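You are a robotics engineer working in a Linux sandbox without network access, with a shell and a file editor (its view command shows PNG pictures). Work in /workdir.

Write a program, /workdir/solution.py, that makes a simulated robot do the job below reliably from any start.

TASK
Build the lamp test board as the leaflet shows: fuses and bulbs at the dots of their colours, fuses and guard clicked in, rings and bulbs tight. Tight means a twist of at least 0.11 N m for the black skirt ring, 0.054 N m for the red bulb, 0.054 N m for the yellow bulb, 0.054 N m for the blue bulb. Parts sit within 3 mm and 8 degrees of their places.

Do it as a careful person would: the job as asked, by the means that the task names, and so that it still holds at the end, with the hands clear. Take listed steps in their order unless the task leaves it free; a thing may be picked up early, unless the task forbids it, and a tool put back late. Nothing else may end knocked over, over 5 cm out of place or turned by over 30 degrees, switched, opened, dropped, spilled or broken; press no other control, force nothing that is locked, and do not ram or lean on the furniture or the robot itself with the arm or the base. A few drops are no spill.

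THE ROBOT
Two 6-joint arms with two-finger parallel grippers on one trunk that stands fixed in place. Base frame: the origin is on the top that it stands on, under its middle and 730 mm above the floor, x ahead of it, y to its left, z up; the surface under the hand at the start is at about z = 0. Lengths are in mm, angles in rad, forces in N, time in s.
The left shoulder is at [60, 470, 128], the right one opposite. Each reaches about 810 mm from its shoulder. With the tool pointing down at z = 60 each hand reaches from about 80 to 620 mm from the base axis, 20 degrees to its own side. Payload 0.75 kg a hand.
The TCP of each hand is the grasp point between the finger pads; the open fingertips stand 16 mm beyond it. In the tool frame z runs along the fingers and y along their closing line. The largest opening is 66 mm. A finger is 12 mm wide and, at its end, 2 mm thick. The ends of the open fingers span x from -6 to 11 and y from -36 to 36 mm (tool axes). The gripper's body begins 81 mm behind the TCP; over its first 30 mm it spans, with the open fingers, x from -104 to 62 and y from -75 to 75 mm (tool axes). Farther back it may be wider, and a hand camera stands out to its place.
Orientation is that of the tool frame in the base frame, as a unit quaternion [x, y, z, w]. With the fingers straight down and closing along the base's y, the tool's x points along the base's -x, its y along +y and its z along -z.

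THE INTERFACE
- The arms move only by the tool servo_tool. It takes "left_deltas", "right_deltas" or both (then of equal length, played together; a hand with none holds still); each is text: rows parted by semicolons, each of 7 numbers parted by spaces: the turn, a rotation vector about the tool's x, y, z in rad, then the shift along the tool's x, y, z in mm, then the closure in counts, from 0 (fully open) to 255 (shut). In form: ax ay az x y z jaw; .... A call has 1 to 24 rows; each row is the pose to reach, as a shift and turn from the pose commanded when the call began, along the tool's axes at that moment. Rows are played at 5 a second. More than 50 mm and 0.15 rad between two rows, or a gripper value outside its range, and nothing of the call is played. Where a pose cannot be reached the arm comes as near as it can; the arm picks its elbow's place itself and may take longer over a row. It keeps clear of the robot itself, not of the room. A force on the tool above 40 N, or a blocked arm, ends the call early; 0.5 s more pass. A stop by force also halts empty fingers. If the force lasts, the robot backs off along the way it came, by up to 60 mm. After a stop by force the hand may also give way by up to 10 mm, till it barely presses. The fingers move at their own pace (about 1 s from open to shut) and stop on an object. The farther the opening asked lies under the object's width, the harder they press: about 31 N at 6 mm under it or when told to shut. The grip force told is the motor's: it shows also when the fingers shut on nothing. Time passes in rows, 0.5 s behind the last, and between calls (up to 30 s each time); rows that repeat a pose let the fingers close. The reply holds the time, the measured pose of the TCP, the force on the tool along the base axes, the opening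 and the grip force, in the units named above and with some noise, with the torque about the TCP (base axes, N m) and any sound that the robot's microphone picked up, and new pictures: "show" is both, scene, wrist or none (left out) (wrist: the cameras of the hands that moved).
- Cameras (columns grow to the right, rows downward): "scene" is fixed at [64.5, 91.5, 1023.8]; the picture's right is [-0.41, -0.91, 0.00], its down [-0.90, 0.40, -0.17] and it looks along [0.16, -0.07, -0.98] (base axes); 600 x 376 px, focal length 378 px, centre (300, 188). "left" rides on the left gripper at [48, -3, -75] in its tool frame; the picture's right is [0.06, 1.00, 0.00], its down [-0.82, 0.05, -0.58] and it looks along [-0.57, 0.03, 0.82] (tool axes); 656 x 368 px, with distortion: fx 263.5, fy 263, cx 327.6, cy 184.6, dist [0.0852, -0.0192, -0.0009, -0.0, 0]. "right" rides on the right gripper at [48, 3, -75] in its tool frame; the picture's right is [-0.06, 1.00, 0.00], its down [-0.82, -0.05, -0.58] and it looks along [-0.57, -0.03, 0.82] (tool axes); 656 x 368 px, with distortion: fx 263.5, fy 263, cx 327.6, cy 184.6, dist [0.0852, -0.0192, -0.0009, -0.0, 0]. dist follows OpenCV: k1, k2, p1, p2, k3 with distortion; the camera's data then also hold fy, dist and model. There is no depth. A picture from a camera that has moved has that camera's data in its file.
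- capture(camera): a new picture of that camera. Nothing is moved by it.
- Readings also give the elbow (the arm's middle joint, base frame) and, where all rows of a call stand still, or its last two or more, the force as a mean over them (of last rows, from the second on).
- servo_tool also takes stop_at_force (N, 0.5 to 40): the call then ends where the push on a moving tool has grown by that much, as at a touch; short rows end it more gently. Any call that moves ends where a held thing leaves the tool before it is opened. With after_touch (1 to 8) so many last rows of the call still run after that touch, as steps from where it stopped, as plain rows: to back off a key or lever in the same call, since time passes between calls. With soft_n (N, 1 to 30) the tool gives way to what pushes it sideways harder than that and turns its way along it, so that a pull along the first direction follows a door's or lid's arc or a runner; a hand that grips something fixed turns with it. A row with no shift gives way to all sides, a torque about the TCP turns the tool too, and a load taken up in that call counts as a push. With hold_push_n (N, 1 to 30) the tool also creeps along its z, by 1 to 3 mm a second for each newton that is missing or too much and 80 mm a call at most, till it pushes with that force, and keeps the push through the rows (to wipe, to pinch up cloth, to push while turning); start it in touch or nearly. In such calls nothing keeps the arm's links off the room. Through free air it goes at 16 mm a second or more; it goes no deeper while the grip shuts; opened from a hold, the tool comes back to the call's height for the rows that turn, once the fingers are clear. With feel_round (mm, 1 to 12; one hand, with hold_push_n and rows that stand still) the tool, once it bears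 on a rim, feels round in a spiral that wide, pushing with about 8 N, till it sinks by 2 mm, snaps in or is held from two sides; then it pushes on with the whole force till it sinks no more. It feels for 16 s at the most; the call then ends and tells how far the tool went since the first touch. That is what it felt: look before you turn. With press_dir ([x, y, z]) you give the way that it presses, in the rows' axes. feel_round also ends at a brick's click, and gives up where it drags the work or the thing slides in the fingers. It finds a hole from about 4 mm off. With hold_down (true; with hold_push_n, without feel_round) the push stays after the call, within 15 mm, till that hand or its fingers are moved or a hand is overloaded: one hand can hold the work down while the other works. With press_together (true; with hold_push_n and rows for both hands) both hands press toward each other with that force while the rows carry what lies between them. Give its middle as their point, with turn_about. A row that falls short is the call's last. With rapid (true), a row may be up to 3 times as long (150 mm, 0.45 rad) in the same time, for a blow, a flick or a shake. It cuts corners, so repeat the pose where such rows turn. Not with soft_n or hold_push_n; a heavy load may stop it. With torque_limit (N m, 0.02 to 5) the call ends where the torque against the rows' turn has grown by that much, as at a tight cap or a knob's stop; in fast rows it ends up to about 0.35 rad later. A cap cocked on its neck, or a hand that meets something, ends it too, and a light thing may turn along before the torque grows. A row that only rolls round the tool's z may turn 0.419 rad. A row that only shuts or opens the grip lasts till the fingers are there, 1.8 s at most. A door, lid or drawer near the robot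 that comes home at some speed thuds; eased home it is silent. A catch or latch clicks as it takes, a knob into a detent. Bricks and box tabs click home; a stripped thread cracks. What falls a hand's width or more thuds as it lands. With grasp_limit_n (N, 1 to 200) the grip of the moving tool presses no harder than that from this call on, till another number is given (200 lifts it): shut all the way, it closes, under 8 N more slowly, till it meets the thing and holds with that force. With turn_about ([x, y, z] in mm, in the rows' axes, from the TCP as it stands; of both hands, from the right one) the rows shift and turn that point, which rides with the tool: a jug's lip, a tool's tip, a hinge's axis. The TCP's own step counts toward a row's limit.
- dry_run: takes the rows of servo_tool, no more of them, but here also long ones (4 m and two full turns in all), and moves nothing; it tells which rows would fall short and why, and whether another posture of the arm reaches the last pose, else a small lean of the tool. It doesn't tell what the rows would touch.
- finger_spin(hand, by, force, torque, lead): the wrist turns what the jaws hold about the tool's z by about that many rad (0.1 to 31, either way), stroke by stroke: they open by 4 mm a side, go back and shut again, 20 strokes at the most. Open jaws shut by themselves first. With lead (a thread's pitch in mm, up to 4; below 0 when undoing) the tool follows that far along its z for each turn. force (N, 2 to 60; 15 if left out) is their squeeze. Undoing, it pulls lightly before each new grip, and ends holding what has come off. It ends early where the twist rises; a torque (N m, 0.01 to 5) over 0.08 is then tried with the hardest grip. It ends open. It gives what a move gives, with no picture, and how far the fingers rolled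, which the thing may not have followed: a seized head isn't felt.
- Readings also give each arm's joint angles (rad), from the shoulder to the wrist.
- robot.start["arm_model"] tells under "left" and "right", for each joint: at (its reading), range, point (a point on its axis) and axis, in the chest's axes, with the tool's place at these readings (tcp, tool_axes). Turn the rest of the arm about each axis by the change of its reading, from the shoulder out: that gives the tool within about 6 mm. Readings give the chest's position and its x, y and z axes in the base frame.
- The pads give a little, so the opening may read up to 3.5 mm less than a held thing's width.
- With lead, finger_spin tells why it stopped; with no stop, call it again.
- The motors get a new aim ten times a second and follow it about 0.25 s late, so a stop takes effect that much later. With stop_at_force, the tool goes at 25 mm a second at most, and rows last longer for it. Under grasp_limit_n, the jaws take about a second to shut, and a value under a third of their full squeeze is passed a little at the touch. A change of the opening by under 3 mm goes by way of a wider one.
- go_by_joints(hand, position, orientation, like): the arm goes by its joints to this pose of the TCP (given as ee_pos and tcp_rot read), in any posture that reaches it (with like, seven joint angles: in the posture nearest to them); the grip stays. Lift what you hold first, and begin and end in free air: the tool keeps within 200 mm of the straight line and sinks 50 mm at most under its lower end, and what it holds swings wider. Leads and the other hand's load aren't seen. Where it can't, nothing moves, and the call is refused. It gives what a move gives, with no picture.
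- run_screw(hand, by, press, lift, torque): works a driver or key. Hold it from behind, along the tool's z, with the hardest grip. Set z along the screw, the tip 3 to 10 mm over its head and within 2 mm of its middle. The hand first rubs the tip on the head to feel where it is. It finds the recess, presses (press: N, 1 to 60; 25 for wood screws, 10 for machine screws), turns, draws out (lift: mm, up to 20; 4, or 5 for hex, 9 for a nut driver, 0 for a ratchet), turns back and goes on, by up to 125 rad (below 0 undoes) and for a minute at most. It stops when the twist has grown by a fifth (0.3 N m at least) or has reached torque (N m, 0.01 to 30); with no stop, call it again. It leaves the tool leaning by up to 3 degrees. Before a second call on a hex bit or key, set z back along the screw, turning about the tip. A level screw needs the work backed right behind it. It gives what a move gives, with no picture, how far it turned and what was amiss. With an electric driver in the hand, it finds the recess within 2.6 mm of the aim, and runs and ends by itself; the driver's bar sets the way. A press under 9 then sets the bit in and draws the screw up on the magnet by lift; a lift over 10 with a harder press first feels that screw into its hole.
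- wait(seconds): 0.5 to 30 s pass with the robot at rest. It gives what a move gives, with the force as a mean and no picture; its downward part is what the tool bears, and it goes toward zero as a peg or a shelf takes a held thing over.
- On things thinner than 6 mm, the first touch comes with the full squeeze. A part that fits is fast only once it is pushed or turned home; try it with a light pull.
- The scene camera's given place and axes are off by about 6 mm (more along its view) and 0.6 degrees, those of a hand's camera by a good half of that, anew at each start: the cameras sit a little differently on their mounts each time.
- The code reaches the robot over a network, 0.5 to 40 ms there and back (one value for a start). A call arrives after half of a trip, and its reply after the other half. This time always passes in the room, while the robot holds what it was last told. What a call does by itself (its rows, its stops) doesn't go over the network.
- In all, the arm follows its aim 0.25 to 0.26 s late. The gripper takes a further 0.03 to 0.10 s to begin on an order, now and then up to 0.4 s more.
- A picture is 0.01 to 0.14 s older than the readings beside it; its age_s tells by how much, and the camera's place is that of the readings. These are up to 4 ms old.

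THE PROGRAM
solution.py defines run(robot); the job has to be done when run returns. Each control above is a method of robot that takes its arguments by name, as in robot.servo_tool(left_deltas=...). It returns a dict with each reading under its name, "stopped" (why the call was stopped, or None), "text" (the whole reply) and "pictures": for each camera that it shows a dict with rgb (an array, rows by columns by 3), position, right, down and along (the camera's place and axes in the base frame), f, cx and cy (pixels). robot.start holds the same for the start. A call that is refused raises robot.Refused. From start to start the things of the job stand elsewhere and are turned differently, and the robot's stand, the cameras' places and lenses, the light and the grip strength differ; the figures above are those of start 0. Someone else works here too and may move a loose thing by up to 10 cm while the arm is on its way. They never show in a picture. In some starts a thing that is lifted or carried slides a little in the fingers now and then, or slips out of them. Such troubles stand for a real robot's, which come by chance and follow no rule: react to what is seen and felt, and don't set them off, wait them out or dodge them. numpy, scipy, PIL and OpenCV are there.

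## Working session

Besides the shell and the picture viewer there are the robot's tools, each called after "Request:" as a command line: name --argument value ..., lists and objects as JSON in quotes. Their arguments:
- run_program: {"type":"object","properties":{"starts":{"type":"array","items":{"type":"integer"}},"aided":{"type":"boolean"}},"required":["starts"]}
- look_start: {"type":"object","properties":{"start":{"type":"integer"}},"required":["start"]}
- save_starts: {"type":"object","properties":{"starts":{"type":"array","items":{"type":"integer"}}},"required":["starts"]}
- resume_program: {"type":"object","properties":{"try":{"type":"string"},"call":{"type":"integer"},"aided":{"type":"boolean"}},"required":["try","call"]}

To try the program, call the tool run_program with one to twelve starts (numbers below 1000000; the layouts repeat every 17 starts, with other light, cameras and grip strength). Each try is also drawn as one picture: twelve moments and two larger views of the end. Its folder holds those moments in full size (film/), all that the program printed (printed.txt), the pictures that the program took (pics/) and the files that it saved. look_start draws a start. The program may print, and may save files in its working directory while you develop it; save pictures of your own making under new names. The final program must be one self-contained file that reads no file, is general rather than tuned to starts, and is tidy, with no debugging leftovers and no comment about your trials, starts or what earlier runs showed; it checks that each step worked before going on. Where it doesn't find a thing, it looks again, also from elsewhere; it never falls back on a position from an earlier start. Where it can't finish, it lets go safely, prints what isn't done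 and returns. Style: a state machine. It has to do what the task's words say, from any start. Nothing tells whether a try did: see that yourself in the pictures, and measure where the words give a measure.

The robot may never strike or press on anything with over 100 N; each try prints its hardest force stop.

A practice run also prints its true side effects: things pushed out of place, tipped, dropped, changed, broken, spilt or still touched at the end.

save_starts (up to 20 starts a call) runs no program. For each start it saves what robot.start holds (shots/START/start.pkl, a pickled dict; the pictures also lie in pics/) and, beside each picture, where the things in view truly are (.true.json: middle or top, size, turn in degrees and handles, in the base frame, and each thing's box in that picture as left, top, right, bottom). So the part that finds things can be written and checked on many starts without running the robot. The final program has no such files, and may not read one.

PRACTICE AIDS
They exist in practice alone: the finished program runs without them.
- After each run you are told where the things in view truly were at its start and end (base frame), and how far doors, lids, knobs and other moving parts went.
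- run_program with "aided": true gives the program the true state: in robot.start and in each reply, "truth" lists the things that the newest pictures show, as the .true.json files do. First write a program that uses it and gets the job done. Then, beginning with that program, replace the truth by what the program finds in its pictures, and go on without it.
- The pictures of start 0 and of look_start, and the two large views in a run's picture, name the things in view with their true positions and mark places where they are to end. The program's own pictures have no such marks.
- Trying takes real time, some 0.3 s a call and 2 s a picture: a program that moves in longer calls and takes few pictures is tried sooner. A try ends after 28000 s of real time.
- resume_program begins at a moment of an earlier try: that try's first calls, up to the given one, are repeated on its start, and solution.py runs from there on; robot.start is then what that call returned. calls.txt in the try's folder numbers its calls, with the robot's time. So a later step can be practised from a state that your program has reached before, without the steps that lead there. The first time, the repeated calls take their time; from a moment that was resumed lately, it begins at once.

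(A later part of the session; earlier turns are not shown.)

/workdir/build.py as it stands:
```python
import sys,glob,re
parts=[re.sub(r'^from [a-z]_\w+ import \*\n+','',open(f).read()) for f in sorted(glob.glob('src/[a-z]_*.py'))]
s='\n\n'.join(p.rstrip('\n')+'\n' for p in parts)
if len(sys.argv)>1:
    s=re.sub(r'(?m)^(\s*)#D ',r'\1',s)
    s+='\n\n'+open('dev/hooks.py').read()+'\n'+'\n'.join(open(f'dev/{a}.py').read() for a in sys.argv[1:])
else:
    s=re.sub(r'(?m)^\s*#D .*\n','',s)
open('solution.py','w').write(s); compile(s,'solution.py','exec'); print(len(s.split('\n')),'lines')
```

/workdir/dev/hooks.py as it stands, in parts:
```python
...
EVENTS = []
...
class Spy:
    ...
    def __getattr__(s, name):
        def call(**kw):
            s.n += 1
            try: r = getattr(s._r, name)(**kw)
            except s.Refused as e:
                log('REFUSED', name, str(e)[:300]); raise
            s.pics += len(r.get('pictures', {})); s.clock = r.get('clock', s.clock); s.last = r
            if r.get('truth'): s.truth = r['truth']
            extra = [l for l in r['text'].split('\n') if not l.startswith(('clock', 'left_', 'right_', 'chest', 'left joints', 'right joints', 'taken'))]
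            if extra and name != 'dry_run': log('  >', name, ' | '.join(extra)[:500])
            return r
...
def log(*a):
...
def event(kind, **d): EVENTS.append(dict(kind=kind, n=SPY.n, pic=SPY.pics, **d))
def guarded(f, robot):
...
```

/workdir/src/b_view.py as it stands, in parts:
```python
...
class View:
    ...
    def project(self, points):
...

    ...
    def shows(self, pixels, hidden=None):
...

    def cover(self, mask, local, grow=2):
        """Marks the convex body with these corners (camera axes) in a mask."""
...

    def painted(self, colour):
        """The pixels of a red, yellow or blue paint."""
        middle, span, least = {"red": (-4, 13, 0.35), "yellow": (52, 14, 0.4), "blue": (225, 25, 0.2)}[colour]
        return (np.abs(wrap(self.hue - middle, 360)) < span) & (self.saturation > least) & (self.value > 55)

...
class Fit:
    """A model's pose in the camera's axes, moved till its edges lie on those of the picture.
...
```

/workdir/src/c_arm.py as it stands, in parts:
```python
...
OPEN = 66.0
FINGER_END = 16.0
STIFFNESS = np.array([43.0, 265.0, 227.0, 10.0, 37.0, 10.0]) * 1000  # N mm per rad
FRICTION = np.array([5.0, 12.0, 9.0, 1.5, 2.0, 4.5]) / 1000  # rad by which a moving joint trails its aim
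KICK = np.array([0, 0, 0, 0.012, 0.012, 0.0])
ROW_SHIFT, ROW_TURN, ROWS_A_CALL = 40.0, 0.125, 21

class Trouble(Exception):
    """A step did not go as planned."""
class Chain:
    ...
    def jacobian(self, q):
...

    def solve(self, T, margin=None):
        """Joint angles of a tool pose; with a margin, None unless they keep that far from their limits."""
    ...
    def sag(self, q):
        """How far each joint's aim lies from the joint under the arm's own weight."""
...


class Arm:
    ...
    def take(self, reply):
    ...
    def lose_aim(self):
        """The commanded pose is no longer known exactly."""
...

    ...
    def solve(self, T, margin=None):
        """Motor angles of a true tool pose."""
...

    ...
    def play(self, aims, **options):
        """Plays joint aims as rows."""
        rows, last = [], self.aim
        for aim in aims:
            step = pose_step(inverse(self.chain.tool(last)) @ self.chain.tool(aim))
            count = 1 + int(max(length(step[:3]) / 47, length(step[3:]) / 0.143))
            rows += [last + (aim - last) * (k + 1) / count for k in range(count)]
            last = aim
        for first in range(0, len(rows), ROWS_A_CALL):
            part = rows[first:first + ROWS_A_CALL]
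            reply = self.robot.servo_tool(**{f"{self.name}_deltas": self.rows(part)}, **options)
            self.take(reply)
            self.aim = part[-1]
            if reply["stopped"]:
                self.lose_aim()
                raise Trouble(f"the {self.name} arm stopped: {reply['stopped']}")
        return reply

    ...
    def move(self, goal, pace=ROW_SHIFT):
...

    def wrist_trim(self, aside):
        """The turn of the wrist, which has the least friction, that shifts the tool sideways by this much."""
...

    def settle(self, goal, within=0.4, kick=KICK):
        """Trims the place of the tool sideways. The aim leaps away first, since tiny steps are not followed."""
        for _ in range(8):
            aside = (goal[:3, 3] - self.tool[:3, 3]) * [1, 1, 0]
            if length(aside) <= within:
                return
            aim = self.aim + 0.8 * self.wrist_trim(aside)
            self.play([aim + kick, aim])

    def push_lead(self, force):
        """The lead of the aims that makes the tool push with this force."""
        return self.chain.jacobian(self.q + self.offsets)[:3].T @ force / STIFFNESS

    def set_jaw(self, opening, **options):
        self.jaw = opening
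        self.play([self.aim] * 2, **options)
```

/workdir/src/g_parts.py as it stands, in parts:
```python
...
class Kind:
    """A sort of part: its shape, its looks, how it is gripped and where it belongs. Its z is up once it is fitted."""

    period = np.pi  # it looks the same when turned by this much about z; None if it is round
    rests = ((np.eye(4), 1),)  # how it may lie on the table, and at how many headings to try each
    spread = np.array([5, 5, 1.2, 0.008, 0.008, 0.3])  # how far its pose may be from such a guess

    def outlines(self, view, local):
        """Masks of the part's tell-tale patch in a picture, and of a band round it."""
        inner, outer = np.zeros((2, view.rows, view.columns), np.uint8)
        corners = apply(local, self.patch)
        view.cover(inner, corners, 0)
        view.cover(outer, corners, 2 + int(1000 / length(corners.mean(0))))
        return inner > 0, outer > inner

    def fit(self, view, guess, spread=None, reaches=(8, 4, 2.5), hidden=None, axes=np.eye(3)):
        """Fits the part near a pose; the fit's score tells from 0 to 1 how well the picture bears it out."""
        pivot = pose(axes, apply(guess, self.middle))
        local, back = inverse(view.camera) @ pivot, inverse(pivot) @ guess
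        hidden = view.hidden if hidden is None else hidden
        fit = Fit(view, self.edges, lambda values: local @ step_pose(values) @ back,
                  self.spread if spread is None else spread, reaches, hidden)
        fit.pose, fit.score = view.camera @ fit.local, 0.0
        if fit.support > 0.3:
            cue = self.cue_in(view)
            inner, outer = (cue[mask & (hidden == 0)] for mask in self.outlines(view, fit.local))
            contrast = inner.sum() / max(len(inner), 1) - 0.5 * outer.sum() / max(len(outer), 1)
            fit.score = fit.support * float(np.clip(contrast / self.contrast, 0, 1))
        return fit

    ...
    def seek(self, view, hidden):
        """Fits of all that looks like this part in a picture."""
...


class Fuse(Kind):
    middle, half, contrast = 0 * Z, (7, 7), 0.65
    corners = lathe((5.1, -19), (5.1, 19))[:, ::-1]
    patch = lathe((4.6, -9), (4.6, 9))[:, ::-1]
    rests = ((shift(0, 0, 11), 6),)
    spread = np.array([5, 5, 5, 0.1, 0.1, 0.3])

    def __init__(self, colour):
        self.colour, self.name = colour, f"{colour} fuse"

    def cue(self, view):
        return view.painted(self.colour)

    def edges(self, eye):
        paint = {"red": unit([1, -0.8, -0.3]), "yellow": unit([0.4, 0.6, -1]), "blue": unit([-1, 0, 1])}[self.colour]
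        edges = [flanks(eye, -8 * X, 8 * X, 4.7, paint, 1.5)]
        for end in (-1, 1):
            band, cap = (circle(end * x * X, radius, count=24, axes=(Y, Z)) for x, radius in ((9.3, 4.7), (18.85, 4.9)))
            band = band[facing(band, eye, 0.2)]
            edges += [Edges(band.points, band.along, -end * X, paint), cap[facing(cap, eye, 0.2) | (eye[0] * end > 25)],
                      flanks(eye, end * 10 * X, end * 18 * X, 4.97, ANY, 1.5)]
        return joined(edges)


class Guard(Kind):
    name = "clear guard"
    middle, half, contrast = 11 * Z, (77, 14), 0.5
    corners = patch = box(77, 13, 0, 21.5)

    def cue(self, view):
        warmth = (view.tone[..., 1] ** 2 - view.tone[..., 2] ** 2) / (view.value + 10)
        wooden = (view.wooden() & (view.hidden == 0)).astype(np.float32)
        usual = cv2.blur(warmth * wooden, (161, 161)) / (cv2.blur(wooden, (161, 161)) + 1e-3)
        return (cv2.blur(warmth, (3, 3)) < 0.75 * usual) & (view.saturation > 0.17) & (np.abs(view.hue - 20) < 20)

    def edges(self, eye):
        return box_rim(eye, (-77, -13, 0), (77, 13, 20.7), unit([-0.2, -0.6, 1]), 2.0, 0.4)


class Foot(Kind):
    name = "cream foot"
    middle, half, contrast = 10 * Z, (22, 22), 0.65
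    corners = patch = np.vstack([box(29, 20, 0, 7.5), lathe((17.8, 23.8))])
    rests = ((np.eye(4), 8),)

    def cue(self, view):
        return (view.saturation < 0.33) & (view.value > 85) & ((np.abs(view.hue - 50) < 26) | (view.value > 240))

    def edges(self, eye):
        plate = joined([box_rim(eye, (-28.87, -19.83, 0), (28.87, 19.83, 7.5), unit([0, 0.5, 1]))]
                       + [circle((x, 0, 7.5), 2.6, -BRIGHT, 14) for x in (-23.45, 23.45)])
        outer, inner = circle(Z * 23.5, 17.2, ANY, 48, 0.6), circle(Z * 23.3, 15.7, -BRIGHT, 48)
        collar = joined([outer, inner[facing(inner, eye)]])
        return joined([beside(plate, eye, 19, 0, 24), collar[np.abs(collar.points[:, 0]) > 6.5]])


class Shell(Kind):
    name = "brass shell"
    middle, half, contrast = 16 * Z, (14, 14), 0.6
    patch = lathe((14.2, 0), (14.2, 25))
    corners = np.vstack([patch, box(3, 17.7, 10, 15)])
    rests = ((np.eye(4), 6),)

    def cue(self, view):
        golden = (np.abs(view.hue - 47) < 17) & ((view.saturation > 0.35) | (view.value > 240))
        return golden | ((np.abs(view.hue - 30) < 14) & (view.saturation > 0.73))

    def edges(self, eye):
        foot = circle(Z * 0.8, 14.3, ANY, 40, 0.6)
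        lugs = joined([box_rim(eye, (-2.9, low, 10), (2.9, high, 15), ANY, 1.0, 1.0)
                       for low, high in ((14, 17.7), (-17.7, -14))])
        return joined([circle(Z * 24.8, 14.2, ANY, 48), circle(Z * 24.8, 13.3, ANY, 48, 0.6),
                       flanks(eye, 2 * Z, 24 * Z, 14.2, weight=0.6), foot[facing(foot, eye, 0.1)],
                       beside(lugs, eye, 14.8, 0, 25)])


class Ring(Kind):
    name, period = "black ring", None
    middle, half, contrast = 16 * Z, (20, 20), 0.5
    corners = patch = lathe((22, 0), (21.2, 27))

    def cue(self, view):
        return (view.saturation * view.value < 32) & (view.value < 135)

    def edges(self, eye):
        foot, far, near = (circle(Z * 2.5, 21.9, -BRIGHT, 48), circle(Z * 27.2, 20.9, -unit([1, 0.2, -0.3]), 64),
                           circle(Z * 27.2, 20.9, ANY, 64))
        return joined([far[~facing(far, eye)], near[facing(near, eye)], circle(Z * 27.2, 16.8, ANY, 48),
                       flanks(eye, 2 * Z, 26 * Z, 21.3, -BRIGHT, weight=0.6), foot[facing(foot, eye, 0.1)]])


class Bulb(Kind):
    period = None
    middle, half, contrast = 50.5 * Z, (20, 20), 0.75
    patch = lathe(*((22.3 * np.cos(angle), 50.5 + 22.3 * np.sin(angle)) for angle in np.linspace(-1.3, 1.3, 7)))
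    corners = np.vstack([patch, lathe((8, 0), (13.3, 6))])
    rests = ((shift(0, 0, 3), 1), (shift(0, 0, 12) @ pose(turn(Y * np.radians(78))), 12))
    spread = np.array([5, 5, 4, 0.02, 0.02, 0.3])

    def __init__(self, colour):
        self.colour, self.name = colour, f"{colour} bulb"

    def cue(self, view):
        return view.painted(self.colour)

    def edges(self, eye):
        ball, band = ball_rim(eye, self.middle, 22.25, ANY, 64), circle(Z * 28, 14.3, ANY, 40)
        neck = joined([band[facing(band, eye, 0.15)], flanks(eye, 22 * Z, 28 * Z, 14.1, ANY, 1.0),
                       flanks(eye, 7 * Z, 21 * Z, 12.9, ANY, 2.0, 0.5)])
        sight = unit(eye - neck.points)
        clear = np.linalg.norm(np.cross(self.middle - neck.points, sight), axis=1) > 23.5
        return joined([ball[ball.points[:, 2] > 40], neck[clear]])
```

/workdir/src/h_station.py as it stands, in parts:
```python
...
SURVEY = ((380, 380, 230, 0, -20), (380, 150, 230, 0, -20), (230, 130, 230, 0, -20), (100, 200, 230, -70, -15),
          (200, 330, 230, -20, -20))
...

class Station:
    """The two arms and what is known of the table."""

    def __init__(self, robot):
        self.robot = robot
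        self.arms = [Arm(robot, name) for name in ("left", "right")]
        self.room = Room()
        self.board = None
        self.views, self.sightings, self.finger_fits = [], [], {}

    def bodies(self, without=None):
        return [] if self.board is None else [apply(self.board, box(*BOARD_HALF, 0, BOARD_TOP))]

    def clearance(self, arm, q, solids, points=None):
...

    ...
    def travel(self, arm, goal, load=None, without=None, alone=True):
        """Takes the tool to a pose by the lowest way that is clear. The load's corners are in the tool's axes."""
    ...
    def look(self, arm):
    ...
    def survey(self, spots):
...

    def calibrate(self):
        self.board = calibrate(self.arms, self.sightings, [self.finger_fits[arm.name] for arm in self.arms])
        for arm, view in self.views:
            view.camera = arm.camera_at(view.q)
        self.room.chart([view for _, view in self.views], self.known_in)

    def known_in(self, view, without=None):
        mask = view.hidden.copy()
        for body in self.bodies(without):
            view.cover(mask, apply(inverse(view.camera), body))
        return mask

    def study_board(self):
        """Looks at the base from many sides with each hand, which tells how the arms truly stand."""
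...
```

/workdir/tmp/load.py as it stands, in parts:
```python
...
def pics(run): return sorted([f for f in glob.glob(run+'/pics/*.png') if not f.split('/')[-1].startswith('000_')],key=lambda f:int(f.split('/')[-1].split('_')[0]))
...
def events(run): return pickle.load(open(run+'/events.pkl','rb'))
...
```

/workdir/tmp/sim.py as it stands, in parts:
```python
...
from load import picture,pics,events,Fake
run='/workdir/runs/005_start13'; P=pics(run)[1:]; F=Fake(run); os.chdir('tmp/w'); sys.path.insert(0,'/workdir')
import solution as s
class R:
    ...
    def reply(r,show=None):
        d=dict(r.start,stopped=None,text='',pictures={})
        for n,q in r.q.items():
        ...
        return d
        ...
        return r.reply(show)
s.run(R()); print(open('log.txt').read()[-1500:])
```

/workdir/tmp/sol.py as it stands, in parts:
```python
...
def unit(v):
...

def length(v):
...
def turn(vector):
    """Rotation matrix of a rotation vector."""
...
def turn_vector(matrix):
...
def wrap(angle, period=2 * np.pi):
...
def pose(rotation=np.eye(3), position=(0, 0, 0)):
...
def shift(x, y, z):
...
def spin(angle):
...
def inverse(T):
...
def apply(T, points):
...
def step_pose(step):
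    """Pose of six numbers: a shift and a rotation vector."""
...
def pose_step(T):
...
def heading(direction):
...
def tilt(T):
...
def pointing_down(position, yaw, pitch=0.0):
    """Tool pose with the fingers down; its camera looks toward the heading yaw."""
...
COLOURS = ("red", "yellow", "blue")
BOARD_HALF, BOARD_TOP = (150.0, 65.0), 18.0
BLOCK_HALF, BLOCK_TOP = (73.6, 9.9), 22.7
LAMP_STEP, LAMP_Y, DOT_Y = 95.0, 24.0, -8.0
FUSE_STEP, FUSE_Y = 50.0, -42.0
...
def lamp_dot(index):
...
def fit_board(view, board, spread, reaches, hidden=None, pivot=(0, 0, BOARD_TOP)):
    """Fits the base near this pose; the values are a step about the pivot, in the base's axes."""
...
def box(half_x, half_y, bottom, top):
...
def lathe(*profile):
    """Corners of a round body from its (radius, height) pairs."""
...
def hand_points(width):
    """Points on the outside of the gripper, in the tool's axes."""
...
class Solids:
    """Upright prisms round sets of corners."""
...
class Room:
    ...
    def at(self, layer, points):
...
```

View /workdir/tmp/a.png

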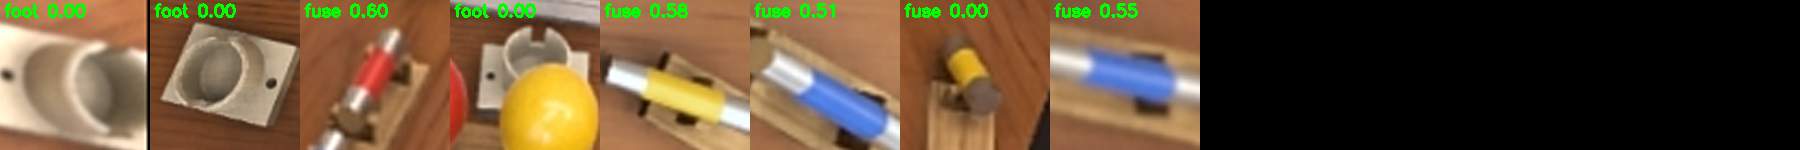

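```bash
cd /workdir && python3 - <<'E'
s=open('src/c_arm.py').read()
a=s.index('    def settle(self'); b=s.index('    def push_lead')
s=s[:a]+'''    def settle(self, goal, within=0.5):
        """Trims the tool sideways, in heading and downward. Its roll leaps away first, as tiny steps are not followed."""
        for _ in range(8):
            miss = goal[:3, 3] - self.tool[:3, 3]
            twist = pose_step(inverse(self.tool) @ goal)[5] * self.chain.sense
            if length(miss[:2]) <= within and miss[2] > -0.8 and abs(twist) < 0.012 * within:
                return
            sink = np.linalg.solve(self.chain.jacobian(self.q + self.offsets), np.r_[0, 0, min(miss[2] + 0.4, 0), 0, 0, 0])
            roll = np.eye(6)[5]
            aim = self.aim + 0.8 * (self.wrist_trim(miss * [1, 1, 0]) + sink + twist * roll)
            self.play([aim - np.copysign(0.04, self.q[5]) * roll, aim])

    def lower_to(self, goal, within=0.5):
        """Comes down to a pose exactly."""
        self.move(shift(0, 0, 1.5) @ goal, 25.0)
        self.settle(goal, within)

    def relax(self):
        """Takes the push off the tool where it stands."""
        self.play([self.q + self.chain.sag(self.q)])
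        self.way = np.zeros(6)

'''+s[b:]
s=s.replace("KICK = np.array([0, 0, 0, 0.012, 0.012, 0.0])\n","")
s=s.replace('''            if reply["stopped"]:
                self.lose_aim()
                raise Trouble(f"the {self.name} arm stopped: {reply['stopped']}")''','''            if reply["stopped"] or "out of reach" in reply["text"]:
                self.lose_aim()
                raise Trouble(f"the {self.name} arm stopped: {reply['stopped'] or 'it cannot get there'}")''')
s=s.replace("        self.play([self.aim] * 2, **options)","        self.play([self.aim], **options)")
open('src/c_arm.py','w').write(s)

s=open('src/g_parts.py').read()
s=s.replace('''    def outlines(self''','''    def symmetries(self):
        """The turns that leave the part as it is."""
        return [spin(angle) for angle in np.arange(0, 6.28, self.period or np.pi / 12)]

    def grip(self, angle=0.0, pitch=0.0, along=0.0):
        """The part's pose in the tool's axes."""
        return shift(FINGER_MIDDLE, 0, self.depth) @ inverse(pointing_down(self.handle + along * X, angle, pitch))

    def grips(self):
        """The ways to hold the part, each with a cost."""
        return [(8 * pitch ** 2 + abs(pitch), self.grip(angle, pitch))
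                for pitch in self.pitches for angle in np.arange(0, self.period or 0.1, np.pi / 12)]

    def outlines(self''',1)
s=s.replace('''    spread = np.array([5, 5, 1.2, 0.008, 0.008, 0.3])  # how far its pose may be from such a guess
''','''    spread = np.array([5, 5, 1.2, 0.008, 0.008, 0.3])  # how far its pose may be from such a guess
    pitches = (0, 0.15, -0.15, 0.3, -0.3, 0.45, -0.45)  # by which the fingers may lean when they hold it
    thread = None  # its pitch, if it is screwed on
    clicks = False
''')
s=s.replace('''            fit.score = fit.support * float(np.clip(contrast / self.contrast, 0, 1))''','''            fit.score = fit.support * float(np.clip(contrast / self.contrast, 0, 1))''')
s=s.replace('''        hidden = view.hidden if hidden is None else hidden
        fit = Fit(view, self.edges, lambda values: local @ step_pose(values) @ back,
                  self.spread if spread is None else spread, reaches, hidden)
        fit.pose, fit.score = view.camera @ fit.local, 0.0
        if fit.support > 0.3:''','''        hidden, spread = view.hidden if hidden is None else hidden, self.spread if spread is None else spread
        fit = Fit(view, self.edges, lambda values: local @ step_pose(values) @ back, spread, reaches, hidden)
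        fit.pose, fit.score = view.camera @ fit.local, 0.0
        if fit.support > 0.3 and abs(fit.values[2]) < 2.5 * spread[2] + 2:''')
s=s.replace('''    spread = np.array([5, 5, 5, 0.1, 0.1, 0.3])

    def __init__(self, colour):
        self.colour, self.name = colour, f"{colour} fuse"
''','''    spread = np.array([5, 5, 5, 0.1, 0.1, 0.3])
    handle, depth, width = 0 * Z, 12.0, 10.0
    seat_height, entry, clicks = 29.0, 10.0, True

    def __init__(self, colour):
        self.colour, self.name = colour, f"{colour} fuse"

    def symmetries(self):
        return [pose(turn(X * roll)) @ flip for roll in (0, 0.12, -0.12) for flip in super().symmetries()]

    def grips(self):
        return [(8 * pitch ** 2 + abs(pitch), self.grip(0, pitch)) for pitch in self.pitches]
''')
s=s.replace('''    corners = patch = box(77, 13, 0, 21.5)
''','''    corners = patch = np.vstack([box(x, 13, 0, 21.5) for x in (77, 46, 15)])
    handle, depth, width = 14 * Z, 8.0, 26.0
    seat_height, entry, clicks = BOARD_TOP, 17.0, True

    def grips(self):
        return [(8 * pitch ** 2 + abs(pitch) + abs(along) / 40, self.grip(0, pitch, along))
                for pitch in self.pitches for along in (0, 20, -20, 40, -40)]
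''')
s=s.replace('''    rests = ((np.eye(4), 8),)
''','''    rests = ((np.eye(4), 8),)
    handle, depth, width = 17 * Z, 10.0, 35.5
    seat_height, entry = BOARD_TOP, 9.0
''')
s=s.replace('''    rests = ((np.eye(4), 6),)
''','''    rests = ((np.eye(4), 6),)
    handle, depth, width = 21 * Z, 12.0, 28.5
    seat_height, entry = BOARD_TOP + 6, 18.0
''')
s=s.replace('''    corners = patch = lathe((22, 0), (21.2, 27))
''','''    corners = patch = lathe((22, 0), (21.2, 27))
    handle, depth, width = 19 * Z, 9.0, 42.5
    seat_height, entry, thread, tight = BOARD_TOP + 8, 16.0, 2.5, 0.11
''')
s=s.replace('''    spread = np.array([5, 5, 4, 0.02, 0.02, 0.3])
''','''    spread = np.array([5, 5, 4, 0.02, 0.02, 0.3])
    handle, depth, width = middle, 8.0, 45.0
    pitches = Kind.pitches + (0.6, -0.6, 0.75, -0.75)
    seat_height, entry, thread, tight = BOARD_TOP + 8, 28.0, 3.6, 0.054
''')
open('src/g_parts.py','w').write(s)
s=open('src/c_arm.py').read().replace("FINGER_END = 16.0\n","FINGER_MIDDLE, FINGER_END = 3.0, 16.0  # along the tool's x and z\n"); open('src/c_arm.py','w').write(s)

s=open('src/h_station.py').read()
s=s.replace('''class Station:''','''class Part:
    """One part of the kit. Its pose is None while its place is not known."""

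    def __init__(self, kind):
        self.kind, self.pose, self.seat = kind, None, None

    @property
    def middle(self):
        return apply(self.pose, self.kind.middle)


class Station:''',1)
s=s.replace('''    def __init__(self, robot):
        self.robot = robot
''','''    def __init__(self, robot, parts):
        self.robot, self.parts = robot, parts
''')
s=s.replace('''        return [] if self.board is None else [apply(self.board, box(*BOARD_HALF, 0, BOARD_TOP))]
''','''        """The corners of the base and of each part whose place is known."""
        if self.board is None:
            return []
        return [apply(self.board, box(*BOARD_HALF, 0, BOARD_TOP))] + self.part_bodies(without)

    def part_bodies(self, without=None):
        return [apply(part.pose, part.kind.corners) for part in self.parts if part.pose is not None and part is not without]

    def move_board(self, board):
        for part in self.parts:
            if part.seat is not None:
                part.pose = board @ inverse(self.board) @ part.pose
        self.board = board
''')
s=s.replace('''        self.room.chart([view for _, view in self.views], self.known_in)

    def known_in(self, view, without=None):
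        mask = view.hidden.copy()
        for body in self.bodies(without):
            view.cover(mask, apply(inverse(view.camera), body))
        return mask
''','''
    def chart(self):
        self.room.chart([view for _, view in self.views], lambda view: view.hidden_with(self.bodies()))

    def hidden_from_search(self, view):
        """What a search for loose parts passes over: the parts that are known, and the base's dots and clips."""
        marks = [box(*BLOCK_HALF, BOARD_TOP, 33) + FUSE_Y * Y] + [lamp_dot(i) + lathe((6, 0)) for i in range(3)]
        return view.hidden_with(self.part_bodies() + [apply(self.board, mark) for mark in marks])

    def take_stock(self, kind, views, doubted=()):
        """Gives the missing parts of a kind the places on which the pictures agree best."""
        missing = [part for part in self.parts if part.kind is kind and part.pose is None]
        if not missing:
            return
        masks = [self.hidden_from_search(view) for view in views]
        fits = sorted((fit for view, mask in zip(views, masks) for fit in kind.seek(view, mask)), key=lambda fit: -fit.score)
        places, ranked = list(doubted), []
        for fit in fits:
            middle = apply(fit.pose, kind.middle)
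            if len(ranked) == 10 or any(length((middle - other)[:2]) < 18 for other in places):
                continue
            places.append(middle)
            checks = [kind.fit(view, fit.pose, hidden=mask) for view, mask in zip(views, masks)
                      if unit(view.camera[:3, 3] - middle)[2] > 0.55 and view.shows(view.project(middle), mask)]
            scores = [check.score for check in checks if check.share > 0.6]
            ranked.append(((sum(scores) + fit.score + 0.5) / (len(scores) + 2), fit.pose))
        ranked.sort(key=lambda entry: -entry[0])
        #D log('stock', kind.name, *[f'{e:.2f}{truth_error(kind, T)}' for e, T in ranked[:len(missing) + 2]])
        for part, (evidence, T) in zip(missing, ranked):
            if evidence > 0.6:
                part.pose = T
''')
open('src/h_station.py','w').write(s)
s=open('src/b_view.py').read()
s=s.replace('''    def painted(self''','''    def hidden_with(self, bodies):
        """The mask of what is hidden, with these convex bodies added."""
        mask = self.hidden.copy()
        for body in bodies:
            self.cover(mask, apply(inverse(self.camera), body))
        return mask

    def painted(self''')
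open('src/b_view.py','w').write(s)
E
cat > src/i_plan.py <<'E'
from h_station import *

# ---------------------------------------------------------------- choosing hand and grip

HOVER = 22.0  # how far above its goal the tool stops to look
STOPOVER_COST = 1.5  # of setting a part down on the way to grip it anew


def raised(T, height):
    return shift(0, 0, height) @ T


class Plan:
    """Which arm takes a part, how it holds it, and the part's poses when it is taken and when it is let go."""

    def __init__(self, cost=np.inf, arm=None, grip=None, source=None, target=None):
        self.cost, self.arm, self.grip, self.source, self.target = cost, arm, grip, source, target
        self.final = True


class Planner:
    """Finds the cheapest way to take a part to its seat."""

    def __init__(self, station, part, barred):
        self.station, self.part, self.kind, self.barred = station, part, part.kind, barred
        self.solids = Solids(station.bodies(part))
        self.points = hand_points(opening_for(part.kind))

    def cost_at(self, arm, tool, rise):
        """What it costs to work with the tool in this pose, coming from so far above."""
        q, above = arm.solve(tool, 0.06), arm.solve(raised(tool, rise), 0.03)
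        if q is None or above is None or apply(tool, self.points)[:, 2].min() < -2.5:
            return np.inf
        if any(other is arm and length(pose_step(inverse(T) @ tool) * [1, 1, 1, 50, 50, 50]) < 15 for other, T in self.barred):
            return np.inf
        room = min(self.station.clearance(arm, angles, self.solids, self.points) for angles in (q, above))
        return 0.03 * q[5] ** 2 + 0.5 * (np.pi - tilt(tool)) + 0.03 * max(8 - room, 0) + 0.1 * max(2 - room, 0) ** 2

    def best_turn(self, arm, T, grip, rise):
        """The cost and pose of the cheapest of the part's like poses."""
        options = [T @ same for same in self.kind.symmetries()]
        tools = [option @ inverse(grip) for option in options]
        costs = [self.cost_at(arm, tool, rise) if tool[2, 2] < -0.6 else np.inf for tool in tools]
        return min(costs), options[int(np.argmin(costs))]

    def direct(self, source, targets, limit=np.inf, arms=None):
        best = Plan(limit)
        for arm in arms or self.station.arms:
            if max(length((T[:3, 3] - arm.chain.shoulder)[:2]) for T in (source, targets[0])) > 740:
                continue
            for cost, grip in self.kind.grips():
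                if cost >= best.cost:
                    continue
                taking, turned = self.best_turn(arm, source, grip, 50)
                for target in targets if cost + taking < best.cost else ():
                    leaving, goal = self.best_turn(arm, target, grip, self.kind.entry + HOVER)
                    if cost + taking + leaving < best.cost:
                        best = Plan(cost + taking + leaving, arm, grip, turned, goal)
        return best

    def stopovers(self, target):
        """Bare places on the table for the part, the handiest first."""
        room, size = self.station.room, np.linalg.norm(self.kind.corners[:, :2], axis=1).max()
        places = room.places[::3, ::3][room.bare[::3, ::3] > size]
        spans = np.array([np.linalg.norm((places - arm.chain.shoulder)[:, :2], axis=1) for arm in self.station.arms])
        first, second = (spans[int(T[1, 3] < 0)] for T in (self.part.pose, target))
        keep = (first < 660) & (second < 640) & (spans.min(0) > 260) & (np.hypot(*places[:, :2].T) > 130)
        free = np.array([min(self.solids.clearance(place), room.at(room.bare, place)) - size for place in places[keep]])
        costs = (np.maximum(first[keep] - 550, 0) + np.maximum(second[keep] - 530, 0) + 5 * np.maximum(28 - free, 0)
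                 + 0.1 * np.linalg.norm(places[keep] - target[:3, 3], axis=1))
        chosen = []
        for index in np.argsort(costs):
            if len(chosen) < 4 and free[index] > 6 and all(length(places[keep][index] - other) > 50 for other in chosen):
                chosen.append(places[keep][index])
        return chosen

    def plan(self, target):
        best = self.direct(self.part.pose, [target])
        resting = -self.kind.corners[:, 2].min()
        for place in self.stopovers(target) if best.cost > STOPOVER_COST + 0.3 else ():
            spots = [shift(*place[:2], resting) @ spin(angle) for angle in np.arange(0, self.kind.period or 0.1, np.pi / 3)]
            there = self.direct(self.part.pose, spots, best.cost - STOPOVER_COST)
            if there.arm is not None:
                onward = self.direct(there.target, [target], best.cost - STOPOVER_COST - there.cost)
                if onward.arm is not None:
                    there.cost, there.final = there.cost + STOPOVER_COST + onward.cost, False
                    best = there
        return best


def opening_for(kind):
    return min(kind.width + 17, OPEN)
E
cat > dev/common.py <<'E'
def truth_of(kind,T):
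    best=None
    for e in EVENTS[::-1]:
        for t in e.get('truth') or []:
            if t['name'].split()[-1]==kind.name.split()[-1] and t['name'].split()[0]==kind.name.split()[0]:
                c=apply(T,(kind.corners.max(0)+kind.corners.min(0))/2); d=c-t['centre']
                if length(d)<25: return t,d
    return None,None
def truth_error(kind,T):
    t,d=truth_of(kind,T)
    if t is None: return f'(none at {T[:3,3].round()})'
    return f"({d[0]:.0f},{d[1]:.0f},{d[2]:.0f};{wrap(np.degrees(heading(T[:3,0]))-t['yaw'],180) if kind.period else 0:.0f})"
def truth_on_board():
    T=SPY.truth or []; b=[t for t in T if 'base' in t['name']]
    if b: truth_on_board.b=b[0]
    if not hasattr(truth_on_board,'b'): return ''
    b=truth_on_board.b; B=inverse(shift(*b['centre'][:2],0)@spin(np.radians(b['yaw']))); s=f"base {b['centre'][:2]} {b['yaw']}"
    for t in T:
        p=apply(B,t['centre'])
        if t is not b and abs(p[0])<160 and abs(p[1])<75: s+=f" | {t['name'].split()[-1]} {p[0]:.0f},{p[1]:.0f} z{t['foot_top_z'][0]:.0f}-{t['foot_top_z'][1]:.0f} y{t['yaw']-b['yaw']:.0f} t{t['tilt']}"
    return s
def lp(T): return np.r_[T[:3,3],np.degrees(turn_vector(T[:3,:3]))].round(1)
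E
cat > dev/t4.py <<'E'
def see_board(S,view,extra=(),pivot=None):
    fit=fit_board(view,S.board,[1.5,1.5,.6,.003,.003,.008],(8,4,2.5),view.hidden_with(S.part_bodies()+list(extra)),pivot)
    log('board',fit.support,fit.count,fit.values[:3],fit.values[3:]*1000,np.sqrt(np.diag(fit.covariance))[:3]); return view.camera@fit.local
def state(a,tag,goal): log(tag,'miss',a.tool[:3,3]-goal[:3,3],'w',a.width,a.grip,'F',SPY.last[a.name+'_ft_force'],SPY.last[a.name+'_torque'],'lead',(a.aim-a.q-a.chain.sag(a.q))*1000)
def transfer(S,part,seat):
    kind=part.kind; t0=time.time(); plan=Planner(S,part,[]).plan(S.board@seat); a=plan.arm
    log('PLAN',kind.name,plan.cost,a.name,plan.final,lp(plan.source),lp(plan.target),lp(plan.grip),time.time()-t0)
    a.jaw=opening_for(kind); tool=plan.source@inverse(plan.grip)
    rise=apply(plan.source,kind.corners)[:,2].max()-tool[2,3]+FINGER_END+HOVER
    S.travel(a,raised(tool,rise)); view=S.look(a)
    fit=kind.fit(view,plan.source,None,(20,8,4,2.5)); log('seen',fit.score,fit.share,fit.values)
    if fit.score<0.6:
        fits=kind.seek(view,view.hidden_with(S.part_bodies(part)))
        if not fits: raise Trouble('lost')
        part.pose=max(fits,key=lambda f:f.score).pose; return False
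    tool=fit.pose@inverse(plan.grip); a.move(raised(tool,rise-HOVER+8)); n=SPY.n; a.lower_to(tool,0.6); state(a,f'at grasp {SPY.n-n}',tool)
    grip=inverse(a.tool)@fit.pose
    a.set_jaw(0); state(a,'closed',tool); part.pose=None
    def held(view,grip):
        f=kind.fit(view,a.tool@grip,np.array([2,1,2,.03,.06,.06]),(12,4,2.5),axes=a.tool[:3,:3]); log('held',f.score,f.support,f.count,f.values[:3],np.degrees(f.values[3:]),'sd',np.sqrt(np.diag(f.covariance))*[1,1,1,57,57,57],'handle',apply(inverse(a.tool)@f.pose,kind.handle))
        return inverse(a.tool)@f.pose if f.support>.6 else grip
    a.move(raised(tool,30),20)
    S.travel(a,raised(plan.target@inverse(grip),kind.entry+HOVER),apply(grip,kind.corners))
    view=S.look(a); grip=held(view,grip); target=plan.target
    if plan.final: target=see_board(S,view,[apply(a.tool@grip,kind.corners)],seat[:3,3])@inverse(S.board)@target
    tool=target@inverse(grip); entry=kind.entry if plan.final else 2
    n=SPY.n; a.lower_to(raised(tool,entry+2),0.4); state(a,f'entry {SPY.n-n}',tool)
    q0,aim0=a.q,a.aim; T0=a.tool; down=0
    while down<entry+7:
        down+=3; q=a.solve(raised(T0,-down)); a.play([aim0+q-q0+a.chain.sag(q)-a.chain.sag(q0)]); state(a,f'down {down}',tool)
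        if a.tool[2,3]-(T0[2,3]-down)>5: break
    if plan.final and kind.clicks:
        aim=a.aim
        for F in (4,8,12,16,20,25):
            a.play([aim+a.push_lead(-F*Z)]*2); state(a,f'press {F}',tool)
    view=S.look(a); held(view,grip); log(truth_on_board()); a.relax(); state(a,'relaxed',tool)
    if plan.final and kind.thread:
        for k in range(10):
            r=SPY.finger_spin(hand=a.name,by=6.0,torque=kind.tight*1.5,lead=kind.thread); a.take(r); a.lose_aim(); a.jaw=a.width; state(a,'spun',tool)
            SPY.capture(camera=a.name); log(truth_on_board())
            if r['stopped'] or 'twist' in r['text']: break
    a.set_jaw(opening_for(kind)); state(a,'opened',tool); a.move(raised(a.tool,45),20)
    view=S.look(a); f=kind.fit(view,target,np.array([2,2,4,.03,.03,.1]),(14,4,2.5)); part.pose=f.pose
    log('RESULT',kind.name,f.score,lp(inverse(see_board(S,view,pivot=seat[:3,3]))@f.pose),truth_on_board())
    return plan.final
def main(robot):
    event('start',start={k:v for k,v in robot.start.items() if k!='pictures'},truth=robot.truth)
    fuses=[Fuse(c) for c in COLOURS]; bulbs=[Bulb(c) for c in COLOURS]; guard,foot,shell,ring=Guard(),Foot(),Shell(),Ring()
    S=Station(robot,[Part(k) for k in fuses+bulbs+[guard]+[foot,shell,ring]*3])
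    S.survey(SURVEY); S.study_board()
    event('calibrated',offsets=[a.offsets for a in S.arms],mounts=[a.mount for a in S.arms],board=S.board)
    for k in bulbs+[ring,foot,shell]+fuses+[guard]: S.take_stock(k,[v for _,v in S.views])
    S.chart()
    first=S.board[0,3]>280
    steps=[(k,shift((i-1)*50,FUSE_Y,k.seat_height)) for i,k in enumerate(fuses)]+[(guard,shift(0,FUSE_Y,18))]
    lamp=[(k,shift(0,LAMP_Y,k.seat_height)) for k in (foot,shell,ring,bulbs[1])]
    for kind,seat in (steps+lamp if first else lamp+steps):
        P=[p for p in S.parts if p.kind is kind and p.pose is not None]
        if not P: log('no',kind.name); continue
        part=min(P,key=lambda p:length(p.middle-[330,0,0]))
        for k in range(3):
            try:
                if transfer(S,part,seat): break
            except Trouble as e:
                log('TROUBLE',e)
                for a in S.arms:
                    if a.tool[2,3]<200: a.set_jaw(OPEN); a.move(raised(a.tool,50))
                break
def run(robot): guarded(main,robot)
E
python3 build.py common t4 && sed -i "s/if extra and name != 'dry_run'/if any(extra) and name != 'dry_run'/" dev/hooks.py && python3 build.py common t4 && python3 - <<'E'
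s=open('/workdir/tmp/sim.py').read()
s=s.replace("run='/workdir/runs/005_start13'; P=pics(run)[1:]","run='/workdir/runs/008_start4'; P=pics(run); EV=[e for e in events(run) if e['kind']=='view']")
s=s.replace("        d=dict(r.start,","        if show and r.k<26: e=EV[r.k]; r.q[e['arm']]=e['q']+r.ch[e['arm']].sag(e['q'])\n        d=dict(r.start,").replace("r.k<=10","r.k<=26").replace("[-1500:]","[-int(sys.argv[1]):]")
open('/workdir/tmp/sim.py','w').write(s)
E
python3 tmp/sim.py 5000 | cut -c1-170
```

```text
1509 lines
1509 lines
[24 p20 0s] calibration 5 0.60 2.36 [306.78  65.48  -1.58] [ -1.8  -2.5  16.6  44.7 -53.4  25.   -2.8  -0.4  -6.9  -1.   -2.1   0.6] [-7.4  4.4  1.9 -8.1 17.3 30.6 -0.   
[57 p52 0s] calibration 21 0.76 2.58 [307.4   66.29  -1.58] [ -5.4  -1.8  14.6  45.8 -49.9  22.9  -2.7  -0.6  -6.7  -2.8  -2.3   0.6] [ -7.1  -1.4   8.1 -11.6  11.3  29. 
[57 p52 0s] stock red bulb 0.88(5,-5,-2;0) 0.52(none at [468. 214.  15.]) 0.32(none at [513. 191.  12.])
[57 p52 0s] stock yellow bulb 0.80(3,-5,1;0) 0.43(none at [472. 172.  16.]) 0.40(none at [477.  53.   8.])
[57 p52 0s] stock blue bulb 0.85(5,-5,-1;0) 0.45(none at [469. 281.  15.]) 0.33(none at [490. 253.  16.])
[57 p52 0s] stock black ring 0.88(-0,-3,-0;0) 0.86(-1,-5,-1;0) 0.86(0,-2,-1;0) 0.54(none at [ 682. -407.    0.]) 0.53(none at [ 686. -518.    1.])
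[57 p52 0s] stock cream foot 0.84(none at [485. 323.  -0.]) 0.83(3,-5,0;-0) 0.75(2,-5,-0;-1) 0.35(none at [ 271. -541.    0.])
[57 p52 0s] stock brass shell 0.86(2,-2,-1;0) 0.84(2,-3,-1;2) 0.82(0,-2,-0;-1) 0.53(none at [427. 227.  -1.]) 0.50(none at [596.  -4.  -0.])
[57 p52 0s] stock red fuse 0.76(2,-6,-3;-4) 0.57(none at [ 369. -682.   11.]) 0.55(none at [ 620. -397.    9.])
[57 p52 0s] stock yellow fuse 0.76(4,-7,-5;-11) 0.29(none at [600.  -9.  10.]) 0.28(none at [625.  22.  12.])
[57 p52 0s] stock blue fuse 0.80(4,-7,-3;-4) 0.70(none at [ 302. -722.    9.]) 0.61(none at [ 305. -690.   14.])
[57 p52 0s] stock clear guard 0.88(1,-6,-1;-0)
[57 p52 0s] PLAN red fuse 0.76 left True [403.9 -65.3  11.5  -8.8  -1.6  83.9] [265.9 116.7  29.   -0.   -0.  -90.6] [  3.    0.   12.    0.  171.4   0. ] 0.03
[60 p54 0s] seen 0.00 1.00 [ 0.  0.  0.  0.  0. -0.]
[60 p54 0s] TROUBLE lost
[62 p54 0s] PLAN yellow fuse 0.20 left True [408.   34.1   8.8  -2.4   2.8  77.1] [265.4  66.7  29.   -0.   -0.  -90.6] [  3.   0.  12.   0. 180.   0.] 0.01
[64 p56 0s] seen 0.00 1.00 [0. 0. 0. 0. 0. 0.]
[64 p56 0s] TROUBLE lost
[66 p56 0s] PLAN blue fuse 0.04 right True [406.8 -16.1  10.7   0.9  -1.   83.7] [264.9  16.7  29.    0.    0.   89.4] [  3.   0.  12.   0. 180.   0.] 0.02
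[69 p58 0s] seen 0.00 1.00 [0. 0. 0. 0. 0. 0.]
[69 p58 0s] TROUBLE lost
[71 p58 0s] PLAN clear guard 0.59 right True [490.9 -71.5  -1.   -0.1  -0.4  99.7] [265.4  66.7  18.    0.    0.   89.4] [-17.   0.  22.   0. 180.   0.] 0.02
[73 p60 0s] seen 0.00 0.81 [ 0.  0.  0.  0.  0. -0.]
[73 p60 0s] TROUBLE lost
[75 p60 0s] PLAN cream foot 0.11 left True [501.7 109.6  -0.   -0.1   0.  -89. ] [331.4  66.1  18.   -0.   -0.  -90.6] [   3.     0.    27.    68.9 -166.3   -0. ] 0.04
[76 p60 0s] tight way 7.13 5.54 [503.89 107.57  61.82]
[79 p62 0s] seen 0.00 1.00 [0. 0. 0. 0. 0. 0.]
[79 p62 0s] TROUBLE lost
[81 p62 0s] PLAN brass shell 0.03 left True [190.5 -26.9  -0.6  -0.   -0.1 166.6] [331.4  66.1  24.   -0.   -0.  -90.6] [   3.     0.    33.   109.6 -142.8   -0. ] 0.07
[83 p64 0s] seen 0.00 1.00 [ 0.  0.  0.  0.  0. -0.]
[83 p64 0s] TROUBLE lost
[85 p64 0s] PLAN black ring 0.48 right True [ 329.9 -159.     0.4    0.2    0.1   45. ] [331.4  66.1  26.    0.    0.   59.4] [   5.8    0.    27.8   -0.  -171.4   -0. ] 
[89 p66 0s] seen 0.00 1.00 [ 0.  0. -0.  0.  0. -0.]
[89 p66 0s] TROUBLE lost
[91 p66 0s] PLAN yellow bulb 0.00 left True [436.8 102.4   5.7   0.   -0.  -60. ] [331.4  66.1  26.    0.    0.  -60.6] [  3.    0.   58.5   0.  180.    0. ] 0.05
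[94 p68 0s] seen 0.00 1.00 [ 0.  0.  0.  0.  0. -0.]
[94 p68 0s] TROUBLE lost
[96 p68 0s] real 49.86 cpu 49.80
```

```bash
cd /workdir && wc -l src/*.py | tail -12
```

```text
   88 src/a_geom.py
  326 src/b_view.py
  232 src/c_arm.py
   46 src/d_fingers.py
   98 src/e_board.py
   93 src/f_room.py
  230 src/g_parts.py
  179 src/h_station.py
   92 src/i_plan.py
 1384 total
```

Request:
run_program --starts '[4,13,3]' --aided true

```text
start 4: the program ran to its end; ended at 579 s after 302 calls; force stops 0; side effects: none; picture: runs/009_start4/film.png
truly, at the start (base frame, mm): wooden lamp base middle [305.0, 70.0, 17.0], turned -90.0 degrees; brass lamp shell middle [134.0, 5.0, 13.0], turned -162.0 degrees; cream holder foot middle [500.0, 115.0, 12.0], turned -88.0 degrees; brass lamp shell middle [188.0, -173.0, 13.0], turned 120.0 degrees; cream holder foot middle [353.0, 267.0, 12.0], turned -76.0 degrees; brass lamp shell middle [189.0, -24.0, 13.0], turned 165.0 degrees; black skirt ring middle [63.0, -92.0, 14.0], turned -94.0 degrees; red bulb middle [436.0, 167.0, 41.0], turned -92.0 degrees; red fuse middle [402.0, -59.0, 14.0], turned -92.0 degrees; black skirt ring middle [330.0, -156.0, 14.0], turned 6.0 degrees; yellow bulb middle [434.0, 107.0, 41.0], turned -92.0 degrees; yellow fuse middle [404.0, 41.0, 14.0], turned -92.0 degrees; black skirt ring middle [413.0, -172.0, 14.0], turned -100.0 degrees; blue bulb middle [438.0, 227.0, 41.0], turned -92.0 degrees; blue fuse middle [403.0, -9.0, 14.0], turned -92.0 degrees; clear fuse guard middle [490.0, -66.0, 11.0], turned -80.0 degrees
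truly, at the end (base frame, mm): wooden lamp base middle [305.0, 69.0, 17.0], turned -90.0 degrees; cream holder foot middle [482.0, 329.0, 12.0], turned -69.0 degrees; brass lamp shell middle [134.0, 5.0, 13.0], turned -162.0 degrees; cream holder foot middle [329.0, 70.0, 31.0], turned -90.0 degrees; brass lamp shell middle [188.0, -173.0, 13.0], turned 120.0 degrees; cream holder foot middle [353.0, 267.0, 12.0], turned -76.0 degrees; black skirt ring middle [63.0, -92.0, 14.0], turned -94.0 degrees; red bulb middle [436.0, 167.0, 41.0], turned -92.0 degrees; red fuse middle [263.0, 118.0, 32.0], turned 90.0 degrees; black skirt ring middle [329.0, 70.0, 47.0], turned 14.0 degrees; yellow bulb middle [329.0, 70.0, 72.0], turned 126.0 degrees; yellow fuse middle [263.0, 68.0, 31.0], turned -90.0 degrees; black skirt ring middle [413.0, -172.0, 14.0], turned -100.0 degrees; blue bulb middle [438.0, 227.0, 41.0], turned -92.0 degrees; blue fuse middle [263.0, 20.0, 31.0], turned -90.0 degrees; clear fuse guard middle [263.0, 69.0, 31.0], turned -90.0 degrees

start 13: the program ran to its end; ended at 513 s after 308 calls; force stops 0; side effects: none; picture: runs/009_start13/film.png
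truly, at the start (base frame, mm): wooden lamp base middle [157.0, 62.0, 17.0], turned -96.0 degrees; cream holder foot middle [-2.0, 247.0, 12.0], turned 55.0 degrees; brass lamp shell middle [371.0, -202.0, 13.0], turned -44.0 degrees; cream holder foot middle [346.0, 334.0, 12.0], turned 82.0 degrees; brass lamp shell middle [133.0, -265.0, 13.0], turned -138.0 degrees; cream holder foot middle [204.0, 322.0, 12.0], turned -140.0 degrees; brass lamp shell middle [282.0, -191.0, 13.0], turned 140.0 degrees; black skirt ring middle [65.0, -211.0, 14.0], turned 95.0 degrees; red bulb middle [295.0, 145.0, 41.0], turned -91.0 degrees; red fuse middle [271.0, -113.0, 14.0], turned -88.0 degrees; black skirt ring middle [137.0, -197.0, 14.0], turned 75.0 degrees; yellow bulb middle [294.0, 85.0, 41.0], turned -91.0 degrees; yellow fuse middle [289.0, 15.0, 5.0], turned -101.0 degrees; black skirt ring middle [202.0, -245.0, 14.0], turned -88.0 degrees; blue bulb middle [300.0, 249.0, 37.0], turned 81.0 degrees; blue fuse middle [270.0, -63.0, 14.0], turned -88.0 degrees
truly, at the end (base frame, mm): wooden lamp base middle [157.0, 62.0, 17.0], turned -96.0 degrees; cream holder foot middle [-2.0, 247.0, 12.0], turned 55.0 degrees; brass lamp shell middle [371.0, -202.0, 13.0], turned -44.0 degrees; cream holder foot middle [181.0, 59.0, 31.0], turned 83.0 degrees; brass lamp shell middle [133.0, -265.0, 13.0], turned -138.0 degrees; cream holder foot middle [204.0, 322.0, 12.0], turned -140.0 degrees; brass lamp shell middle [181.0, 59.0, 40.0], turned -97.0 degrees; black skirt ring middle [65.0, -211.0, 14.0], turned 95.0 degrees; red bulb middle [295.0, 145.0, 41.0], turned -91.0 degrees; red fuse middle [120.0, 115.0, 31.0], turned -96.0 degrees; black skirt ring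 middle [181.0, 59.0, 46.0], turned -85.0 degrees; yellow bulb middle [181.0, 59.0, 72.0], turned -111.0 degrees; yellow fuse middle [115.0, 67.0, 31.0], turned -96.0 degrees; black skirt ring middle [202.0, -245.0, 14.0], turned -88.0 degrees; blue bulb middle [300.0, 249.0, 37.0], turned 81.0 degrees; blue fuse middle [110.0, 13.0, 33.0], turned -96.0 degrees

start 3: the program ran to its end; ended at 493 s after 296 calls; force stops 0; side effects: none; picture: runs/009_start3/film.png
truly, at the start (base frame, mm): wooden lamp base middle [292.0, 89.0, 17.0], turned -93.0 degrees; brass lamp shell middle [161.0, 16.0, 13.0], turned 13.0 degrees; cream holder foot middle [157.0, 222.0, 12.0], turned 171.0 degrees; brass lamp shell middle [163.0, -73.0, 13.0], turned -178.0 degrees; cream holder foot middle [428.0, 374.0, 12.0], turned -62.0 degrees; brass lamp shell middle [350.0, -196.0, 13.0], turned 49.0 degrees; black skirt ring middle [265.0, -132.0, 14.0], turned 14.0 degrees; red bulb middle [461.0, 194.0, 41.0], turned -80.0 degrees; red fuse middle [424.0, -63.0, 14.0], turned -82.0 degrees; black skirt ring middle [345.0, -131.0, 14.0], turned -89.0 degrees; yellow bulb middle [472.0, 135.0, 41.0], turned -80.0 degrees; yellow fuse middle [410.0, 36.0, 14.0], turned -82.0 degrees; black skirt ring middle [416.0, -140.0, 14.0], turned -83.0 degrees; blue bulb middle [451.0, 253.0, 41.0], turned -80.0 degrees; blue fuse middle [417.0, -13.0, 14.0], turned -82.0 degrees; clear fuse guard middle [486.0, -43.0, 11.0], turned -90.0 degrees
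truly, at the end (base frame, mm): wooden lamp base middle [292.0, 88.0, 17.0], turned -93.0 degrees; cream holder foot middle [231.0, 358.0, 12.0], turned 122.0 degrees; brass lamp shell middle [317.0, 86.0, 49.0], turned -75.0 degrees; cream holder foot middle [316.0, 87.0, 31.0], turned -93.0 degrees; brass lamp shell middle [163.0, -73.0, 13.0], turned -178.0 degrees; cream holder foot middle [428.0, 374.0, 12.0], turned -62.0 degrees; brass lamp shell middle [350.0, -196.0, 13.0], turned 49.0 degrees; black skirt ring middle [265.0, -132.0, 14.0], turned 14.0 degrees; red bulb middle [461.0, 194.0, 41.0], turned -80.0 degrees; red fuse middle [252.0, 140.0, 32.0], turned -93.0 degrees; black skirt ring middle [316.0, 85.0, 50.0], turned -158.0 degrees; yellow bulb middle [318.0, 82.0, 80.0], turned -106.0 degrees; yellow fuse middle [250.0, 90.0, 31.0], turned -93.0 degrees; black skirt ring middle [416.0, -140.0, 14.0], turned -83.0 degrees; blue bulb middle [451.0, 253.0, 41.0], turned -80.0 degrees; blue fuse middle [247.0, 43.0, 34.0], turned -93.0 degrees
```

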